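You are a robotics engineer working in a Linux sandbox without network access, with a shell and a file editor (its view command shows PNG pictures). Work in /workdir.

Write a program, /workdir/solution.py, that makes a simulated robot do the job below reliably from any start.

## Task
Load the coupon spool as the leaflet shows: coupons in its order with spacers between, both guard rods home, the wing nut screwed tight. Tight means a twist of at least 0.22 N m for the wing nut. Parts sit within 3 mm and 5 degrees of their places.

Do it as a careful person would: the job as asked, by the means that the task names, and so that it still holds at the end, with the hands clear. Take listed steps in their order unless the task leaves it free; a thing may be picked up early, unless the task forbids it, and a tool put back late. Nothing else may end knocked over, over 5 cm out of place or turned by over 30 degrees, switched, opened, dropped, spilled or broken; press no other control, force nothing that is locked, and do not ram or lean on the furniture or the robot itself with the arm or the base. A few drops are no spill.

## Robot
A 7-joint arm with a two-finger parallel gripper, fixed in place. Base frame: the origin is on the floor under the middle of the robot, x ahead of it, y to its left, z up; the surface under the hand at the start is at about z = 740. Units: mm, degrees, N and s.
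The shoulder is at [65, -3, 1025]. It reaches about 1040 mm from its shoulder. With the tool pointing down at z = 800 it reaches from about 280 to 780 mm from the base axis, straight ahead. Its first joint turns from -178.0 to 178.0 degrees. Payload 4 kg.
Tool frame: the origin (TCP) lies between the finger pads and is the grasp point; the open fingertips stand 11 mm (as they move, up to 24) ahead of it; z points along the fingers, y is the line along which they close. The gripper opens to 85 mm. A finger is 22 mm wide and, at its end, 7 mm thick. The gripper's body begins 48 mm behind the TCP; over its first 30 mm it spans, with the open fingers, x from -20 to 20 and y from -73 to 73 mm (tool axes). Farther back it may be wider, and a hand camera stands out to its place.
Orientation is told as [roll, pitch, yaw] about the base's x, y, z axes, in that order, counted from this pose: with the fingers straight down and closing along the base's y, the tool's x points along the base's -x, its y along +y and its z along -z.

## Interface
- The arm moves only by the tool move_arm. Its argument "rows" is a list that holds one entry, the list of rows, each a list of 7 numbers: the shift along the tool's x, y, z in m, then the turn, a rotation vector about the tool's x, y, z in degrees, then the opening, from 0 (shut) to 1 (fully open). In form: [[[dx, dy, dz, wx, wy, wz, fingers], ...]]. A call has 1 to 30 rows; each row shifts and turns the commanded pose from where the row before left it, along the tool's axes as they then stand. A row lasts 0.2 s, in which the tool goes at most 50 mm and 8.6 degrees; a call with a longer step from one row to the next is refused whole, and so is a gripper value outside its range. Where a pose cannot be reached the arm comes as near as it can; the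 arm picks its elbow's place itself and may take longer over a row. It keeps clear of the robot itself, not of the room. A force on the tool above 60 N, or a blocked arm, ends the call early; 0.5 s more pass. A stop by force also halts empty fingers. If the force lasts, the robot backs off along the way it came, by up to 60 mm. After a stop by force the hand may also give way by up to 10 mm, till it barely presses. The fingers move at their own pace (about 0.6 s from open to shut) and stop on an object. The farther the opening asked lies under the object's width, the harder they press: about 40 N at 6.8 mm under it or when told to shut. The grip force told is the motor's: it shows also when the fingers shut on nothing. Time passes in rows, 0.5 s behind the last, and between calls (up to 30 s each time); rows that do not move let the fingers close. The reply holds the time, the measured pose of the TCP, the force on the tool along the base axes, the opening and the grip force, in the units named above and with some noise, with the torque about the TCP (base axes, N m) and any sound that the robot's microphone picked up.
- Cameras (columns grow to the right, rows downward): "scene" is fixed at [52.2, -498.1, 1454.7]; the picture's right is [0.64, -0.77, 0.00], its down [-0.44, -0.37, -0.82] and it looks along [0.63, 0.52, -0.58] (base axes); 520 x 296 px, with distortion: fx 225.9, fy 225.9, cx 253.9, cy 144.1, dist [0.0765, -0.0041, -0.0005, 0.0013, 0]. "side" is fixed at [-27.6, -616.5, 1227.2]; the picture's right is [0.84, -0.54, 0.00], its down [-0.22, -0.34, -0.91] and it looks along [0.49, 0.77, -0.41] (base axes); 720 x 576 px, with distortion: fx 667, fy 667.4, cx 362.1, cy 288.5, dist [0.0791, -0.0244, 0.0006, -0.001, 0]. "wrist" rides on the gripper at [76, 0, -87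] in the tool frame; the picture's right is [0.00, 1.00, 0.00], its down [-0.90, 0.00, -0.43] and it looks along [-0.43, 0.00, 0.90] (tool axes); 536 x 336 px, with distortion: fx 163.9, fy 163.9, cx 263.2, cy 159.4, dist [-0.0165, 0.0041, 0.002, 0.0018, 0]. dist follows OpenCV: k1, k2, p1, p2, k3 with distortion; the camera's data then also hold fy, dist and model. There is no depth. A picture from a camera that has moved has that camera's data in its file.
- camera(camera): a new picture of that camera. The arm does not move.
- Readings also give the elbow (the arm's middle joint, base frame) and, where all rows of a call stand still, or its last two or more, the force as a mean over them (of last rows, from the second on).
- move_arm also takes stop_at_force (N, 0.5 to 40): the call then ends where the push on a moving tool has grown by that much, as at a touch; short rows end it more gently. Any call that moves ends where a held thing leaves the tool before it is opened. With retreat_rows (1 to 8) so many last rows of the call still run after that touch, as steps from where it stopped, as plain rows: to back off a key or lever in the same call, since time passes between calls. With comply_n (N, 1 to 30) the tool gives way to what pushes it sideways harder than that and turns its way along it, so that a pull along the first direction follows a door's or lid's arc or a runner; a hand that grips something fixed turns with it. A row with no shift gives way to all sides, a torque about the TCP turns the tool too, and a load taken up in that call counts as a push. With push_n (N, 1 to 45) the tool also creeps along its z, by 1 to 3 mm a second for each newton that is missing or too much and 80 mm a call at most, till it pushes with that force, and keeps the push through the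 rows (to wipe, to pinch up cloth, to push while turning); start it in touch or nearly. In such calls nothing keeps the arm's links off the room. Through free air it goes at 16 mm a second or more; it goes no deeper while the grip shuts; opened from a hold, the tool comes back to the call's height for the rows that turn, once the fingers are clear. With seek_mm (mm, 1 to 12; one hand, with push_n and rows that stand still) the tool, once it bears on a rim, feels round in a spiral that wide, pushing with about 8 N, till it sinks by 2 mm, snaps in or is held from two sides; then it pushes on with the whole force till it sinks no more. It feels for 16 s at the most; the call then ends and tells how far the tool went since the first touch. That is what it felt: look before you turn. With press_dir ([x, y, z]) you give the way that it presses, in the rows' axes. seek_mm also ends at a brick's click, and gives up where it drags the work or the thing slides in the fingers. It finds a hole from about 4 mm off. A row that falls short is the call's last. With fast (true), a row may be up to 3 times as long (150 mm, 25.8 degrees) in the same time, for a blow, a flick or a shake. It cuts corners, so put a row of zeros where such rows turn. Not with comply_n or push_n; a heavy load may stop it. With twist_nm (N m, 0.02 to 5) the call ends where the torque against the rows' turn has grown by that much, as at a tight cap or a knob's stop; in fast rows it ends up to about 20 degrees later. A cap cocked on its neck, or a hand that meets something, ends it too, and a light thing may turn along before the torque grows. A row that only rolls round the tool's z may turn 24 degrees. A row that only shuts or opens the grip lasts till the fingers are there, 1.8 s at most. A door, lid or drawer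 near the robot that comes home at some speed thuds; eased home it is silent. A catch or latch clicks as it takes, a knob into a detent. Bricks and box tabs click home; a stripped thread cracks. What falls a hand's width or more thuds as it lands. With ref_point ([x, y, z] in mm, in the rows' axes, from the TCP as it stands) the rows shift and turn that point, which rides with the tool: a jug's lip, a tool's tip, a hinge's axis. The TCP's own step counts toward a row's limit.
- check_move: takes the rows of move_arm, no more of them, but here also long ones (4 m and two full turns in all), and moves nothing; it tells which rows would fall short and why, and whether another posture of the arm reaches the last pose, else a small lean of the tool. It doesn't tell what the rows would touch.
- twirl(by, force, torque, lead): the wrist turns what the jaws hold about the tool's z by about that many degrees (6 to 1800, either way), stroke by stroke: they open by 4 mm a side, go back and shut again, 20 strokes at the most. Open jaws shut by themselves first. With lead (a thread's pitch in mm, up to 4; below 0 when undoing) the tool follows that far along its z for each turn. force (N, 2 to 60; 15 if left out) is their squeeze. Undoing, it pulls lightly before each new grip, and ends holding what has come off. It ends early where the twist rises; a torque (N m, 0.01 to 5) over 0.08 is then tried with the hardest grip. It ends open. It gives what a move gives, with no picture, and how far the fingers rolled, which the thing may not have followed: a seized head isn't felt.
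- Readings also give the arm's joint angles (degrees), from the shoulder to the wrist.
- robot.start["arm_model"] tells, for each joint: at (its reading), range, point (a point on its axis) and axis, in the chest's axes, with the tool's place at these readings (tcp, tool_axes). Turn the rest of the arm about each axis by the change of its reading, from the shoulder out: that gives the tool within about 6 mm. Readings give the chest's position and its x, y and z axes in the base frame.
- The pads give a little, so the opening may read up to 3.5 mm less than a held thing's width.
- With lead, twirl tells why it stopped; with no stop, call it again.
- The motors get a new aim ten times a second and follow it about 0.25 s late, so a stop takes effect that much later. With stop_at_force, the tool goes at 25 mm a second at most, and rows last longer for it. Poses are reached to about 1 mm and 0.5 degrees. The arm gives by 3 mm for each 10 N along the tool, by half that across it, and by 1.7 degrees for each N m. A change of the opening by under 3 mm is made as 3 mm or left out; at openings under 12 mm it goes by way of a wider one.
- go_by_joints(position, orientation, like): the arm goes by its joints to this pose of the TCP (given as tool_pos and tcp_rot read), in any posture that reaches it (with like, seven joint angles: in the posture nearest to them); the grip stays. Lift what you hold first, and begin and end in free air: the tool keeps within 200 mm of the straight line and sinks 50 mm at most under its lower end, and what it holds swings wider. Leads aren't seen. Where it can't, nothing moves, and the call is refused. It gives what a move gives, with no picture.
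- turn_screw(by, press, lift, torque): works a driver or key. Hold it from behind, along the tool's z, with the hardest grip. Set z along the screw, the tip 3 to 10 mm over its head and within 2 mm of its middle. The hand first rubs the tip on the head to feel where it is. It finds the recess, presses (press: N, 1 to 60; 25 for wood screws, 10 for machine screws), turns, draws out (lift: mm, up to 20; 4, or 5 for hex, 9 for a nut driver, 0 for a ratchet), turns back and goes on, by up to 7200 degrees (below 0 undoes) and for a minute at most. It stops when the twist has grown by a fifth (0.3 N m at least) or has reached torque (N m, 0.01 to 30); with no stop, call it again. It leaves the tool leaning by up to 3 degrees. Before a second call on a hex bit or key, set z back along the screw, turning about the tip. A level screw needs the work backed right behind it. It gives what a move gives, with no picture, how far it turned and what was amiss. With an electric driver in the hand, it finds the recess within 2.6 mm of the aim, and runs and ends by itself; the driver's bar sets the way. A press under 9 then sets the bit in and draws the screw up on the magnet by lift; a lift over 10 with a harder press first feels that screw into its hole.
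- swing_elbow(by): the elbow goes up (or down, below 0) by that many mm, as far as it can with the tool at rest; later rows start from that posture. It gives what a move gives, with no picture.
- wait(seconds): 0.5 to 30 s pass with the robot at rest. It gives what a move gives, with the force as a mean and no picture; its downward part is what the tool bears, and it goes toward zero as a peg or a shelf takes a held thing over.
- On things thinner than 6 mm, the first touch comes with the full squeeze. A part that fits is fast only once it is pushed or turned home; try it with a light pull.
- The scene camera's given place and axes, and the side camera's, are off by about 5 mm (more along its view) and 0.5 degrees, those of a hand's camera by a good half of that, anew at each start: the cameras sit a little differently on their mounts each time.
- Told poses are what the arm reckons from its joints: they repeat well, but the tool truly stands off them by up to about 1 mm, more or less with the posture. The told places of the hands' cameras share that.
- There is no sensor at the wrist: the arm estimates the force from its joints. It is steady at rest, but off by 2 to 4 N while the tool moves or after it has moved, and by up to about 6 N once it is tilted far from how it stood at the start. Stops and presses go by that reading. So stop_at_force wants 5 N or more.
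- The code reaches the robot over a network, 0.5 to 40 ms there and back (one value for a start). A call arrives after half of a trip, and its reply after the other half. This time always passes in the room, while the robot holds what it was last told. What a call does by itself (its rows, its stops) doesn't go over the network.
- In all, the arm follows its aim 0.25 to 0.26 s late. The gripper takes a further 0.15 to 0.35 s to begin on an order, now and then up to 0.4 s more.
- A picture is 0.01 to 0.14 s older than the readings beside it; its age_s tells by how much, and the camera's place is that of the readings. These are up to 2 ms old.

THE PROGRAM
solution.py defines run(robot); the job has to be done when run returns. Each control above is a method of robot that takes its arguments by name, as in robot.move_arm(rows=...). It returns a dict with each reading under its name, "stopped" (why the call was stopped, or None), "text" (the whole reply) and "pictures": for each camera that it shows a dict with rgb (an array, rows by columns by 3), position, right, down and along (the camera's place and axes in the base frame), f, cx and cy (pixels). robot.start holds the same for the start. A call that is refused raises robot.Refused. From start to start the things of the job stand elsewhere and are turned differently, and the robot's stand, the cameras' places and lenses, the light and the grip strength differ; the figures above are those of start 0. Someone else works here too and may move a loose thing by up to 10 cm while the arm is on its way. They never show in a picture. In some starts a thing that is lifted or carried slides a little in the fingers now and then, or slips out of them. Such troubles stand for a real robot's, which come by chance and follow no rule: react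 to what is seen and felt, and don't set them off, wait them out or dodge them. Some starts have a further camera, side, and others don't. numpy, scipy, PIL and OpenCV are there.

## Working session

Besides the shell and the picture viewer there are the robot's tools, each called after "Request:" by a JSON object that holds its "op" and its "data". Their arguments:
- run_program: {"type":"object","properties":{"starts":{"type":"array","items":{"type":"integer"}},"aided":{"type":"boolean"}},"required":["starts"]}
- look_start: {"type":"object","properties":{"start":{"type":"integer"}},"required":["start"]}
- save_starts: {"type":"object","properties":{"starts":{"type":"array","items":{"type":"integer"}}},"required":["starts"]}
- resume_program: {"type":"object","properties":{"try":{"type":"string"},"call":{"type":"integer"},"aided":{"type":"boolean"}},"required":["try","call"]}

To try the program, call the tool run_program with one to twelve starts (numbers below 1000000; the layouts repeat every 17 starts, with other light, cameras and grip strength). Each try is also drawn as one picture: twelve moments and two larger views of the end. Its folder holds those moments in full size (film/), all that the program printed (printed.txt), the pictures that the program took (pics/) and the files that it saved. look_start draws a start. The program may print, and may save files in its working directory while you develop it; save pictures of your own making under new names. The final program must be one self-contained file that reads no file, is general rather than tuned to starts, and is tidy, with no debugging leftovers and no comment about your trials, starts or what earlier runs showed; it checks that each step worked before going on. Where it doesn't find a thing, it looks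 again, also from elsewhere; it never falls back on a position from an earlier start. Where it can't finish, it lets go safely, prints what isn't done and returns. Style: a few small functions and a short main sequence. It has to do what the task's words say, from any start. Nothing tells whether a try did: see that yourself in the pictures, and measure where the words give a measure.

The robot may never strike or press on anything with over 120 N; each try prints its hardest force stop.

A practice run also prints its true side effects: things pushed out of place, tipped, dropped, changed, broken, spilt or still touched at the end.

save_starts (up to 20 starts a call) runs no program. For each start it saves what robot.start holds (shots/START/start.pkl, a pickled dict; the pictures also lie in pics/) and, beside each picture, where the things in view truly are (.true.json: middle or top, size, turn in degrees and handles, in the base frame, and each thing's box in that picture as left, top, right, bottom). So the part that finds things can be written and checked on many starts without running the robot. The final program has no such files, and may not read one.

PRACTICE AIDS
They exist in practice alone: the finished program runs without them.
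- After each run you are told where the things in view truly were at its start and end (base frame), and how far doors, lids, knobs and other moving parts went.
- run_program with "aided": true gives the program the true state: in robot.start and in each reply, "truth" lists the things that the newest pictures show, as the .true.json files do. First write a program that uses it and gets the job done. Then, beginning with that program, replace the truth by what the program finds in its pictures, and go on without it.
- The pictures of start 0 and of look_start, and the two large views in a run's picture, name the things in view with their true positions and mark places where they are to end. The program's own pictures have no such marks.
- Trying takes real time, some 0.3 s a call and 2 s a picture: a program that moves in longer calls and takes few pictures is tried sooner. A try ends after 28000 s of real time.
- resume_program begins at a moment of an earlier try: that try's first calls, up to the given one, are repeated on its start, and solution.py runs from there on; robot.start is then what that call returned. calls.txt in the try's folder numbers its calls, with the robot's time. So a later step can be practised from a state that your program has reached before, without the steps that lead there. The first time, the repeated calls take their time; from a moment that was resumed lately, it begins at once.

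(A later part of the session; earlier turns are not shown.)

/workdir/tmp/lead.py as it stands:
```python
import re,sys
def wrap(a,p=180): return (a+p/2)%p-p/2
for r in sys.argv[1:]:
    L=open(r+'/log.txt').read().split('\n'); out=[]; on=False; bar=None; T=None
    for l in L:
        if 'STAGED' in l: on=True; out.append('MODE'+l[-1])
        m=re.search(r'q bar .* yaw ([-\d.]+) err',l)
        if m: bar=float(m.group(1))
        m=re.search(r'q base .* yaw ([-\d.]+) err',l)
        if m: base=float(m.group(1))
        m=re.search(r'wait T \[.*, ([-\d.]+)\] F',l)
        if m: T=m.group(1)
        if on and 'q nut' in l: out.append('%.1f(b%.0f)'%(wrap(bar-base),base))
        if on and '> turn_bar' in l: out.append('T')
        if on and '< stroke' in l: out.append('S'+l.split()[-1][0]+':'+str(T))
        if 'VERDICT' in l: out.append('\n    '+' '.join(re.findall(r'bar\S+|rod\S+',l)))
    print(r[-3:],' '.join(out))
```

Request:
{"op": "run_program", "data": {"starts": [198,199,200,201,202,203,204,205,206,207], "aided": true}}

```text
start 198: the program ran to its end; ended at 969 s after 683 calls; force stops 0; side effects: none; picture: runs/052_start198/film.png
truly, at the start (base frame, mm): spool base middle [384.0, 365.0, 817.0], turned -76.0 degrees; copper disc coupon middle [210.0, 425.0, 764.0], turned 136.0 degrees; spool spacer middle [354.0, 140.0, 747.0], turned 142.0 degrees; scaled disc coupon middle [236.0, 575.0, 764.0], turned 136.0 degrees; spool spacer middle [385.0, 112.0, 747.0], turned 134.0 degrees; brass disc coupon middle [119.0, 454.0, 764.0], turned 136.0 degrees; spool spacer middle [493.0, 92.0, 747.0], turned -62.0 degrees; coated disc coupon middle [269.0, 485.0, 764.0], turned 136.0 degrees; spool spacer middle [403.0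, 195.0, 747.0], turned 142.0 degrees; aluminium disc coupon middle [177.0, 514.0, 764.0], turned 136.0 degrees; spool spacer middle [443.0, 118.0, 747.0], turned 140.0 degrees; top bar middle [290.0, 286.0, 745.0], turned 134.0 degrees; guard rod middle [547.0, 173.0, 818.0], turned 141.0 degrees; guard rod middle [594.0, 136.0, 818.0], turned 141.0 degrees; wing nut middle [485.0, 290.0, 752.0], turned 62.0 degrees; coupon peg board middle [208.0, 485.0, 754.0], turned -44.0 degrees
truly, at the end (base frame, mm): spool base middle [383.0, 367.0, 817.0], turned -85.0 degrees; copper disc coupon middle [383.0, 368.0, 773.0], turned 91.0 degrees; spool spacer middle [382.0, 367.0, 801.0], turned 174.0 degrees; scaled disc coupon middle [382.0, 367.0, 792.0], turned 91.0 degrees; spool spacer middle [383.0, 367.0, 820.0], turned 153.0 degrees; brass disc coupon middle [383.0, 367.0, 811.0], turned 91.0 degrees; spool spacer middle [383.0, 367.0, 858.0], turned -29.0 degrees; coated disc coupon middle [383.0, 368.0, 830.0], turned 108.0 degrees; spool spacer middle [382.0, 367.0, 783.0], turned 152.0 degrees; aluminium disc coupon middle [383.0, 368.0, 849.0], turned 93.0 degrees; spool spacer middle [383.0, 367.0, 839.0], turned 173.0 degrees; top bar middle [383.0, 368.0, 870.0], turned 95.0 degrees; guard rod middle [388.0, 308.0, 819.0], turned 151.0 degrees; guard rod middle [377.0, 428.0, 819.0], turned 169.0 degrees; wing nut middle [383.0, 367.0, 887.0], turned -4.0 degrees; leaflet middle [522.0, 581.0, 873.0], turned -32.0 degrees
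Trouble with the spacer: the spacer is not where it was
The spool is loaded and its nut is tight.

start 199: the program ran to its end; ended at 1015 s after 697 calls; force stops 0; side effects: none; picture: runs/052_start199/film.png
truly, at the start (base frame, mm): spool base middle [501.0, 475.0, 817.0], turned 30.0 degrees; copper disc coupon middle [259.0, 564.0, 764.0], turned 120.0 degrees; spool spacer middle [522.0, 353.0, 747.0], turned -21.0 degrees; scaled disc coupon middle [324.0, 702.0, 764.0], turned 120.0 degrees; spool spacer middle [475.0, 201.0, 747.0], turned 157.0 degrees; brass disc coupon middle [179.0, 617.0, 764.0], turned 120.0 degrees; spool spacer middle [636.0, 204.0, 747.0], turned 149.0 degrees; coated disc coupon middle [331.0, 606.0, 764.0], turned 120.0 degrees; spool spacer middle [457.0, 248.0, 747.0], turned 156.0 degrees; aluminium disc coupon middle [252.0, 659.0, 764.0], turned 120.0 degrees; spool spacer middle [549.0, 234.0, 747.0], turned 154.0 degrees; top bar middle [339.0, 349.0, 745.0], turned 139.0 degrees; guard rod middle [643.0, 356.0, 818.0], turned 109.0 degrees; guard rod middle [662.0, 299.0, 818.0], turned 109.0 degrees; wing nut middle [540.0, 296.0, 752.0], turned 27.0 degrees; rod holder middle [651.0, 328.0, 760.0], turned -71.0 degrees
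truly, at the end (base frame, mm): spool base middle [418.0, 515.0, 817.0], turned 31.0 degrees; copper disc coupon middle [418.0, 515.0, 773.0], turned 92.0 degrees; spool spacer middle [419.0, 514.0, 783.0], turned -26.0 degrees; scaled disc coupon middle [419.0, 514.0, 792.0], turned 91.0 degrees; spool spacer middle [418.0, 515.0, 839.0], turned 166.0 degrees; brass disc coupon middle [418.0, 514.0, 811.0], turned 87.0 degrees; spool spacer middle [418.0, 514.0, 858.0], turned 161.0 degrees; coated disc coupon middle [418.0, 515.0, 830.0], turned 102.0 degrees; spool spacer middle [418.0, 514.0, 801.0], turned 128.0 degrees; aluminium disc coupon middle [418.0, 514.0, 849.0], turned 86.0 degrees; spool spacer middle [418.0, 515.0, 820.0], turned 165.0 degrees; top bar middle [419.0, 515.0, 870.0], turned 30.0 degrees; guard rod middle [471.0, 546.0, 819.0], turned 119.0 degrees; guard rod middle [367.0, 485.0, 819.0], turned 138.0 degrees; wing nut middle [418.0, 515.0, 887.0], turned -90.0 degrees; coupon peg board middle [273.0, 622.0, 754.0], turned -60.0 degrees
Trouble with the copper: the pictures of the base do not agree
The spool is loaded and its nut is tight.

start 200: the program ran to its end; ended at 916 s after 658 calls; force stops 0; side effects: none; picture: runs/052_start200/film.png
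truly, at the start (base frame, mm): spool base middle [523.0, -38.0, 817.0], turned 126.0 degrees; copper disc coupon middle [402.0, 147.0, 764.0], turned 107.0 degrees; spool spacer middle [443.0, -162.0, 747.0], turned -92.0 degrees; scaled disc coupon middle [497.0, 266.0, 764.0], turned 107.0 degrees; spool spacer middle [255.0, -169.0, 747.0], turned 92.0 degrees; brass disc coupon middle [336.0, 216.0, 764.0], turned 107.0 degrees; spool spacer middle [281.0, -222.0, 747.0], turned 57.0 degrees; coated disc coupon middle [482.0, 172.0, 764.0], turned 107.0 degrees; spool spacer middle [370.0, -164.0, 747.0], turned 128.0 degrees; aluminium disc coupon middle [417.0, 241.0, 764.0], turned 107.0 degrees; spool spacer middle [448.0, -218.0, 747.0], turned 165.0 degrees; top bar middle [318.0, -53.0, 745.0], turned 73.0 degrees; guard rod middle [611.0, -290.0, 818.0], turned 53.0 degrees; guard rod middle [574.0, -338.0, 818.0], turned 53.0 degrees; wing nut middle [539.0, -222.0, 752.0], turned 5.0 degrees; coupon peg board middle [429.0, 200.0, 754.0], turned -73.0 degrees
truly, at the end (base frame, mm): spool base middle [523.0, -38.0, 817.0], turned 120.0 degrees; copper disc coupon middle [523.0, -38.0, 773.0], turned 64.0 degrees; spool spacer middle [522.0, -38.0, 783.0], turned -75.0 degrees; scaled disc coupon middle [523.0, -37.0, 792.0], turned 64.0 degrees; spool spacer middle [523.0, -37.0, 839.0], turned 119.0 degrees; brass disc coupon middle [524.0, -38.0, 811.0], turned 41.0 degrees; spool spacer middle [523.0, -38.0, 858.0], turned 84.0 degrees; coated disc coupon middle [523.0, -38.0, 830.0], turned 72.0 degrees; spool spacer middle [523.0, -37.0, 820.0], turned 138.0 degrees; aluminium disc coupon middle [523.0, -37.0, 849.0], turned 60.0 degrees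; spool spacer middle [524.0, -38.0, 801.0], turned -178.0 degrees; top bar middle [523.0, -37.0, 870.0], turned 119.0 degrees; guard rod middle [552.0, -89.0, 819.0], turned 56.0 degrees; guard rod middle [493.0, 15.0, 819.0], turned 94.0 degrees; wing nut middle [523.0, -38.0, 887.0], turned -154.0 degrees; coupon peg board middle [429.0, 200.0, 754.0], turned -73.0 degrees
The spool is loaded and its nut is tight.

start 201: the program ran to its end; ended at 1138 s after 764 calls; force stops 0; side effects: none; picture: runs/052_start201/film.png
truly, at the start (base frame, mm): spool base middle [420.0, 415.0, 817.0], turned 119.0 degrees; copper disc coupon middle [259.0, 515.0, 764.0], turned 143.0 degrees; spool spacer middle [379.0, 243.0, 747.0], turned 103.0 degrees; scaled disc coupon middle [267.0, 668.0, 764.0], turned 143.0 degrees; spool spacer middle [378.0, 175.0, 747.0], turned -54.0 degrees; brass disc coupon middle [165.0, 534.0, 764.0], turned 143.0 degrees; spool spacer middle [602.0, 103.0, 747.0], turned 126.0 degrees; coated disc coupon middle [310.0, 582.0, 764.0], turned 143.0 degrees; spool spacer middle [419.0, 191.0, 747.0], turned -133.0 degrees; aluminium disc coupon middle [216.0, 601.0, 764.0], turned 143.0 degrees; spool spacer middle [623.0, 175.0, 747.0], turned 150.0 degrees; top bar middle [154.0, 378.0, 745.0], turned 141.0 degrees; guard rod middle [684.0, 319.0, 818.0], turned 115.0 degrees; guard rod middle [710.0, 264.0, 818.0], turned 115.0 degrees; wing nut middle [560.0, 230.0, 749.0], turned -173.0 degrees; coupon peg board middle [250.0, 575.0, 754.0], turned -37.0 degrees
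truly, at the end (base frame, mm): spool base middle [420.0, 414.0, 817.0], turned 97.0 degrees; copper disc coupon middle [419.0, 415.0, 773.0], turned 81.0 degrees; spool spacer middle [420.0, 415.0, 783.0], turned 89.0 degrees; scaled disc coupon middle [420.0, 415.0, 792.0], turned 81.0 degrees; spool spacer middle [420.0, 414.0, 820.0], turned -75.0 degrees; brass disc coupon middle [419.0, 414.0, 811.0], turned 80.0 degrees; spool spacer middle [419.0, 414.0, 858.0], turned 129.0 degrees; coated disc coupon middle [420.0, 415.0, 830.0], turned 101.0 degrees; spool spacer middle [419.0, 415.0, 801.0], turned -126.0 degrees; aluminium disc coupon middle [420.0, 415.0, 849.0], turned 78.0 degrees; spool spacer middle [420.0, 415.0, 839.0], turned -56.0 degrees; top bar middle [420.0, 415.0, 870.0], turned 100.0 degrees; guard rod middle [429.0, 356.0, 819.0], turned 107.0 degrees; guard rod middle [411.0, 474.0, 819.0], turned 126.0 degrees; wing nut middle [420.0, 414.0, 887.0], turned 67.0 degrees; coupon peg board middle [250.0, 575.0, 754.0], turned -37.0 degrees
Trouble with the spacer: the spacer is not where it was
The spool is loaded and its nut is tight.

start 202: the program ran to its end; ended at 1120 s after 753 calls; force stops 0; side effects: none; picture: runs/052_start202/film.png
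truly, at the start (base frame, mm): spool base middle [471.0, 432.0, 817.0], turned 23.0 degrees; copper disc coupon middle [247.0, 532.0, 764.0], turned 114.0 degrees; spool spacer middle [394.0, 155.0, 747.0], turned 103.0 degrees; scaled disc coupon middle [327.0, 662.0, 764.0], turned 114.0 degrees; spool spacer middle [488.0, 122.0, 747.0], turned 141.0 degrees; brass disc coupon middle [174.0, 593.0, 764.0], turned 114.0 degrees; spool spacer middle [566.0, 210.0, 747.0], turned 89.0 degrees; coated disc coupon middle [324.0, 566.0, 764.0], turned 114.0 degrees; spool spacer middle [465.0, 212.0, 747.0], turned 153.0 degrees; aluminium disc coupon middle [250.0, 627.0, 764.0], turned 114.0 degrees; spool spacer middle [580.0, 132.0, 747.0], turned 159.0 degrees; top bar middle [328.0, 295.0, 745.0], turned -87.0 degrees; guard rod middle [702.0, 280.0, 818.0], turned 96.0 degrees; guard rod middle [708.0, 221.0, 818.0], turned 96.0 degrees; wing nut middle [496.0, 270.0, 749.0], turned -137.0 degrees; banana plug middle [676.0, -134.0, 746.0], turned 135.0 degrees
truly, at the end (base frame, mm): spool base middle [471.0, 432.0, 817.0], turned 19.0 degrees; copper disc coupon middle [471.0, 432.0, 773.0], turned 83.0 degrees; spool spacer middle [471.0, 431.0, 820.0], turned 115.0 degrees; scaled disc coupon middle [470.0, 431.0, 792.0], turned 111.0 degrees; spool spacer middle [470.0, 432.0, 858.0], turned 168.0 degrees; brass disc coupon middle [470.0, 432.0, 811.0], turned 82.0 degrees; spool spacer middle [470.0, 432.0, 801.0], turned 118.0 degrees; coated disc coupon middle [471.0, 432.0, 830.0], turned 104.0 degrees; spool spacer middle [470.0, 432.0, 783.0], turned 162.0 degrees; aluminium disc coupon middle [471.0, 432.0, 849.0], turned 84.0 degrees;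 spool spacer middle [471.0, 432.0, 839.0], turned -169.0 degrees; top bar middle [471.0, 432.0, 870.0], turned 20.0 degrees; guard rod middle [527.0, 452.0, 819.0], turned 109.0 degrees; guard rod middle [415.0, 412.0, 819.0], turned 124.0 degrees; wing nut middle [471.0, 432.0, 887.0], turned 93.0 degrees; coupon peg board middle [268.0, 588.0, 754.0], turned -66.0 degrees
Trouble with the spacer: the spacer is not where it was
Trouble with the bar: the part slipped out of the fingers
The spool is loaded and its nut is tight.

start 203: the program ran to its end; ended at 1024 s after 710 calls; force stops 0; side effects: none; picture: runs/052_start203/film.png
truly, at the start (base frame, mm): spool base middle [447.0, 522.0, 817.0], turned -70.0 degrees; copper disc coupon middle [229.0, 570.0, 764.0], turned 139.0 degrees; spool spacer middle [427.0, 308.0, 747.0], turned 164.0 degrees; scaled disc coupon middle [246.0, 721.0, 764.0], turned 139.0 degrees; spool spacer middle [418.0, 186.0, 747.0], turned 146.0 degrees; brass disc coupon middle [136.0, 594.0, 764.0], turned 139.0 degrees; spool spacer middle [589.0, 134.0, 747.0], turned 143.0 degrees; coated disc coupon middle [283.0, 633.0, 764.0], turned 139.0 degrees; spool spacer middle [328.0, 249.0, 747.0], turned 138.0 degrees; aluminium disc coupon middle [191.0, 658.0, 764.0], turned 139.0 degrees; spool spacer middle [481.0, 336.0, 747.0], turned 128.0 degrees; top bar middle [341.0, 397.0, 745.0], turned -156.0 degrees; guard rod middle [597.0, 306.0, 818.0], turned 164.0 degrees; guard rod middle [654.0, 289.0, 818.0], turned 164.0 degrees; wing nut middle [578.0, 419.0, 752.0], turned 36.0 degrees; coupon peg board middle [223.0, 630.0, 754.0], turned -41.0 degrees
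truly, at the end (base frame, mm): spool base middle [443.0, 523.0, 817.0], turned -82.0 degrees; copper disc coupon middle [443.0, 523.0, 773.0], turned 88.0 degrees; spool spacer middle [443.0, 523.0, 801.0], turned 155.0 degrees; scaled disc coupon middle [443.0, 523.0, 792.0], turned 98.0 degrees; spool spacer middle [443.0, 523.0, 839.0], turned 152.0 degrees; brass disc coupon middle [443.0, 523.0, 811.0], turned 86.0 degrees; spool spacer middle [443.0, 523.0, 858.0], turned 159.0 degrees; coated disc coupon middle [443.0, 523.0, 830.0], turned 96.0 degrees; spool spacer middle [443.0, 522.0, 820.0], turned 123.0 degrees; aluminium disc coupon middle [443.0, 523.0, 849.0], turned 97.0 degrees; spool spacer middle [442.0, 523.0, 783.0], turned 137.0 degrees; top bar middle [443.0, 523.0, 870.0], turned -80.0 degrees; guard rod middle [453.0, 464.0, 820.0], turned 176.0 degrees; guard rod middle [433.0, 581.0, 820.0], turned -158.0 degrees; wing nut middle [443.0, 523.0, 887.0], turned -131.0 degrees; leaflet middle [644.0, 648.0, 873.0], turned -37.0 degrees
Trouble with the rod: the part slipped out of the fingers
The spool is loaded and its nut is tight.

start 204: the program ran to its end; ended at 1068 s after 726 calls; force stops 0; side effects: none; picture: runs/052_start204/film.png
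truly, at the start (base frame, mm): spool base middle [475.0, 111.0, 817.0], turned -95.0 degrees; copper disc coupon middle [442.0, 293.0, 764.0], turned 98.0 degrees; spool spacer middle [302.0, 61.0, 747.0], turned 104.0 degrees; scaled disc coupon middle [554.0, 396.0, 764.0], turned 98.0 degrees; spool spacer middle [364.0, 30.0, 747.0], turned 80.0 degrees; brass disc coupon middle [388.0, 373.0, 764.0], turned 98.0 degrees; spool spacer middle [283.0, -127.0, 747.0], turned 113.0 degrees; coated disc coupon middle [525.0, 305.0, 764.0], turned 98.0 degrees; spool spacer middle [288.0, -57.0, 747.0], turned 94.0 degrees; aluminium disc coupon middle [471.0, 384.0, 764.0], turned 98.0 degrees; spool spacer middle [424.0, -128.0, 747.0], turned -120.0 degrees; top bar middle [572.0, 22.0, 745.0], turned -94.0 degrees; guard rod middle [499.0, -121.0, 818.0], turned 80.0 degrees; guard rod middle [489.0, -180.0, 818.0], turned 80.0 degrees; wing nut middle [425.0, -26.0, 752.0], turned -6.0 degrees; coupon peg board middle [477.0, 342.0, 754.0], turned -82.0 degrees
truly, at the end (base frame, mm): spool base middle [474.0, 111.0, 817.0], turned -98.0 degrees; copper disc coupon middle [474.0, 111.0, 773.0], turned 67.0 degrees; spool spacer middle [474.0, 110.0, 801.0], turned 98.0 degrees; scaled disc coupon middle [474.0, 111.0, 792.0], turned 66.0 degrees; spool spacer middle [475.0, 111.0, 783.0], turned 96.0 degrees; brass disc coupon middle [474.0, 111.0, 811.0], turned 58.0 degrees; spool spacer middle [475.0, 111.0, 858.0], turned -127.0 degrees; coated disc coupon middle [475.0, 111.0, 830.0], turned 72.0 degrees; spool spacer middle [474.0, 111.0, 839.0], turned 113.0 degrees; aluminium disc coupon middle [474.0, 111.0, 849.0], turned 56.0 degrees; spool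 spacer middle [474.0, 111.0, 820.0], turned 36.0 degrees; top bar middle [474.0, 110.0, 870.0], turned -100.0 degrees; guard rod middle [465.0, 51.0, 819.0], turned 123.0 degrees; guard rod middle [484.0, 170.0, 819.0], turned 122.0 degrees; wing nut middle [474.0, 111.0, 887.0], turned -22.0 degrees; coupon peg board middle [477.0, 342.0, 754.0], turned -82.0 degrees
Trouble with the spacer: the part slipped out of the fingers
Trouble with the rod: the part slipped out of the fingers
The spool is loaded and its nut is tight.

start 205: the program ran to its end; ended at 932 s after 659 calls; force stops 0; side effects: none; picture: runs/052_start205/film.png
truly, at the start (base frame, mm): spool base middle [468.0, 369.0, 817.0], turned 54.0 degrees; copper disc coupon middle [305.0, 532.0, 764.0], turned 104.0 degrees; spool spacer middle [487.0, 127.0, 747.0], turned 100.0 degrees; scaled disc coupon middle [406.0, 647.0, 764.0], turned 104.0 degrees; spool spacer middle [614.0, 225.0, 747.0], turned 105.0 degrees; brass disc coupon middle [243.0, 605.0, 764.0], turned 104.0 degrees; spool spacer middle [701.0, 122.0, 747.0], turned 148.0 degrees; coated disc coupon middle [387.0, 553.0, 764.0], turned 104.0 degrees; spool spacer middle [649.0, 277.0, 747.0], turned 143.0 degrees; aluminium disc coupon middle [325.0, 626.0, 764.0], turned 104.0 degrees; spool spacer middle [560.0, 279.0, 747.0], turned 159.0 degrees; top bar middle [381.0, 254.0, 745.0], turned 135.0 degrees; guard rod middle [754.0, 272.0, 818.0], turned 108.0 degrees; guard rod middle [772.0, 215.0, 818.0], turned 108.0 degrees; wing nut middle [576.0, 357.0, 752.0], turned 26.0 degrees; coupon peg board middle [335.0, 585.0, 754.0], turned -76.0 degrees
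truly, at the end (base frame, mm): spool base middle [468.0, 370.0, 817.0], turned 38.0 degrees; copper disc coupon middle [468.0, 371.0, 773.0], turned 64.0 degrees; spool spacer middle [468.0, 370.0, 839.0], turned 107.0 degrees; scaled disc coupon middle [469.0, 370.0, 792.0], turned 56.0 degrees; spool spacer middle [468.0, 371.0, 820.0], turned 110.0 degrees; brass disc coupon middle [469.0, 370.0, 811.0], turned 52.0 degrees; spool spacer middle [468.0, 370.0, 858.0], turned 150.0 degrees; coated disc coupon middle [468.0, 370.0, 830.0], turned 62.0 degrees; spool spacer middle [468.0, 371.0, 801.0], turned 138.0 degrees; aluminium disc coupon middle [468.0, 370.0, 849.0], turned 61.0 degrees; spool spacer middle [468.0, 370.0, 783.0], turned 138.0 degrees; top bar middle [469.0, 371.0, 870.0], turned -139.0 degrees; guard rod middle [423.0, 332.0, 820.0], turned 112.0 degrees; guard rod middle [514.0, 409.0, 819.0], turned 113.0 degrees; wing nut middle [468.0, 370.0, 887.0], turned -23.0 degrees; leaflet middle [754.0, 590.0, 873.0], turned -46.0 degrees
The spool is loaded and its nut is tight.

start 206: the program ran to its end; ended at 954 s after 681 calls; force stops 0; side effects: none; picture: runs/052_start206/film.png
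truly, at the start (base frame, mm): spool base middle [634.0, 19.0, 817.0], turned 166.0 degrees; copper disc coupon middle [565.0, 293.0, 764.0], turned 82.0 degrees; spool spacer middle [445.0, -60.0, 747.0], turned -13.0 degrees; scaled disc coupon middle [701.0, 362.0, 764.0], turned 82.0 degrees; spool spacer middle [493.0, -72.0, 747.0], turned 102.0 degrees; brass disc coupon middle [534.0, 384.0, 764.0], turned 82.0 degrees; spool spacer middle [590.0, -254.0, 747.0], turned 104.0 degrees; coated disc coupon middle [648.0, 282.0, 764.0], turned 82.0 degrees; spool spacer middle [536.0, -114.0, 747.0], turned 85.0 degrees; aluminium disc coupon middle [618.0, 373.0, 764.0], turned 82.0 degrees; spool spacer middle [606.0, -168.0, 747.0], turned 115.0 degrees; top bar middle [445.0, 79.0, 745.0], turned 99.0 degrees; guard rod middle [710.0, -198.0, 818.0], turned 90.0 degrees; guard rod middle [710.0, -258.0, 818.0], turned 90.0 degrees; wing nut middle [646.0, -107.0, 752.0], turned 6.0 degrees; coupon peg board middle [612.0, 330.0, 754.0], turned -98.0 degrees
truly, at the end (base frame, mm): spool base middle [633.0, 19.0, 817.0], turned 151.0 degrees; copper disc coupon middle [633.0, 20.0, 773.0], turned 42.0 degrees; spool spacer middle [633.0, 19.0, 839.0], turned -18.0 degrees; scaled disc coupon middle [634.0, 20.0, 792.0], turned 44.0 degrees; spool spacer middle [633.0, 19.0, 801.0], turned 105.0 degrees; brass disc coupon middle [633.0, 19.0, 811.0], turned 17.0 degrees; spool spacer middle [633.0, 19.0, 858.0], turned 114.0 degrees; coated disc coupon middle [633.0, 19.0, 830.0], turned 34.0 degrees; spool spacer middle [633.0, 19.0, 783.0], turned 75.0 degrees; aluminium disc coupon middle [633.0, 20.0, 849.0], turned 32.0 degrees; spool spacer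 middle [634.0, 20.0, 820.0], turned 137.0 degrees; top bar middle [633.0, 19.0, 870.0], turned -27.0 degrees; guard rod middle [686.0, -8.0, 819.0], turned 93.0 degrees; guard rod middle [580.0, 46.0, 820.0], turned 90.0 degrees; wing nut middle [633.0, 19.0, 887.0], turned -151.0 degrees; leaflet middle [896.0, 74.0, 873.0], turned -89.0 degrees
The spool is loaded and its nut is tight.

start 207: the program ran to its end; ended at 998 s after 697 calls; force stops 0; side effects: none; picture: runs/052_start207/film.png
truly, at the start (base frame, mm): spool base middle [406.0, 428.0, 817.0], turned -136.0 degrees; copper disc coupon middle [149.0, 476.0, 764.0], turned 150.0 degrees; spool spacer middle [313.0, 133.0, 747.0], turned -68.0 degrees; scaled disc coupon middle [137.0, 628.0, 764.0], turned 150.0 degrees; spool spacer middle [397.0, 264.0, 747.0], turned 147.0 degrees; brass disc coupon middle [53.0, 483.0, 764.0], turned 150.0 degrees; spool spacer middle [518.0, 192.0, 747.0], turned -50.0 degrees; coated disc coupon middle [191.0, 549.0, 764.0], turned 150.0 degrees; spool spacer middle [444.0, 241.0, 747.0], turned 119.0 degrees; aluminium disc coupon middle [95.0, 555.0, 764.0], turned 150.0 degrees; spool spacer middle [406.0, 133.0, 747.0], turned -157.0 degrees; top bar middle [277.0, 301.0, 745.0], turned 93.0 degrees; guard rod middle [597.0, 279.0, 818.0], turned 163.0 degrees; guard rod middle [654.0, 262.0, 818.0], turned 163.0 degrees; wing nut middle [492.0, 361.0, 752.0], turned 25.0 degrees; coupon peg board middle [132.0, 534.0, 754.0], turned -30.0 degrees
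truly, at the end (base frame, mm): spool base middle [407.0, 428.0, 817.0], turned -137.0 degrees; copper disc coupon middle [407.0, 429.0, 773.0], turned 114.0 degrees; spool spacer middle [406.0, 429.0, 839.0], turned -60.0 degrees; scaled disc coupon middle [407.0, 429.0, 792.0], turned 115.0 degrees; spool spacer middle [407.0, 429.0, 783.0], turned 172.0 degrees; brass disc coupon middle [407.0, 429.0, 811.0], turned 99.0 degrees; spool spacer middle [406.0, 428.0, 820.0], turned -22.0 degrees; coated disc coupon middle [406.0, 428.0, 830.0], turned 111.0 degrees; spool spacer middle [406.0, 429.0, 801.0], turned 132.0 degrees; aluminium disc coupon middle [407.0, 429.0, 849.0], turned 98.0 degrees; spool spacer middle [406.0, 428.0, 858.0], turned -123.0 degrees; top bar middle [407.0, 429.0, 870.0], turned 41.0 degrees; guard rod middle [452.0, 468.0, 819.0], turned 174.0 degrees; guard rod middle [363.0, 389.0, 819.0], turned -167.0 degrees; wing nut middle [407.0, 428.0, 887.0], turned -93.0 degrees; leaflet middle [536.0, 638.0, 873.0], turned -39.0 degrees
Trouble with the spacer: the spacer is not where it was
The spool is loaded and its nut is tight.
```

```bash
cd /workdir && python3 tmp/lead.py runs/052_* 2>&1 | tail -40; cat dev/build.sh; wc -l src/*.py; awk 'length>120' src/*.py
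```

```text
198 MODE0 T 9.0(b-76) 8.7(b-76) T 1.0(b-76) SF:0.45 -1.5(b-76) T -0.4(b-76) ST:0.86 -0.7(b-85) 
    bar870y0 rod819/0.8 rod819/1.5
199 MODE0 T 8.7(b36) 9.0(b36) T 0.3(b36) SF:0.13 -1.5(b36) T -0.3(b36) SF:0.35 -1.8(b36) T -0.4(b36) ST:0.35 -1.1(b31) 
    bar870y-1 rod819/1.6 rod819/1.0
200 MODE0 T 8.3(b-54) 8.4(b-54) T 0.8(b-54) SF:0.47 0.0(b-54) SF:0.34 -1.5(b-54) T -0.6(b-54) ST:0.84 -1.1(b-60) 
    bar870y-1 rod819/1.4 rod819/1.0
201 MODE1 T 17.9(b-61) SF:0.17 16.4(b-61) ST:0.76 14.6(b-70) T 9.2(b-70) 9.0(b-70) T 7.2(b-70) 6.9(b-70) T 5.6(b-70) 5.4(b-70) T 4.4(b-70) 4.4(b-70) T 3.4(b-70) 3.3(b-70) T 2.5(b-70) ST:0.72 2.5(b-83) 
    bar870y3 rod819/2.3 rod819/1.7
202 MODE0 T 6.2(b23) 6.0(b23) T 3.9(b23) 3.6(b23) T 2.8(b23) SF:0.29 2.1(b23) ST:1.09 0.4(b19) 
    bar870y1 rod819/0.9 rod819/0.9
203 MODE1 T 7.6(b-70) SF:0.19 6.9(b-70) ST:0.97 5.4(b-74) T 4.0(b-74) 4.2(b-74) T 3.0(b-74) ST:0.99 2.9(b-82) 
    bar870y2 rod820/1.7 rod820/2.2
204 MODE0 T 9.9(b-95) 10.1(b-95) T 0.5(b-96) SF:-0.06 0.1(b-95) SF:0.38 -1.6(b-96) T -0.6(b-96) ST:0.79 -1.8(b-98) 
    bar870y-2 rod819/0.9 rod819/1.7
205 MODE1 T 9.2(b-126) ST:0.58 6.3(b-133) T 5.0(b-133) 5.3(b-133) T 3.8(b-133) 4.1(b-133) T 2.9(b-133) ST:0.68 2.9(b-142) 
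    bar870y3 rod819/2.4 rod820/2.5
206 MODE1 T 9.6(b-14) SF:0.24 8.3(b-14) ST:0.9 6.7(b-23) T 5.2(b-23) 5.4(b-23) T 4.2(b-23) 4.4(b-23) T 3.2(b-23) 3.4(b-23) T 2.4(b-23) ST:1.0 2.7(b-29) 
    bar870y2 rod819/2.2 rod820/2.2
207 MODE0 T 9.4(b44) 9.2(b44) T 0.7(b44) SF:0.34 -1.0(b44) SF:0.37 -2.5(b44) T -1.2(b44) ST:0.84 -1.8(b42) 
    bar870y-2 rod819/1.4 rod819/1.9
#!/bin/bash
# build.sh [dev files...]
cd /workdir; cat src/*.py > solution.py
for f in "$@"; do echo >> solution.py; cat dev/$f.py >> solution.py; done
python3 -m py_compile solution.py && wc -l solution.py
  268 src/a_geom.py
  212 src/b_view.py
  133 src/c_arm.py
  151 src/d_map.py
  249 src/e_plan.py
  516 src/f_steps.py
 1529 total
```

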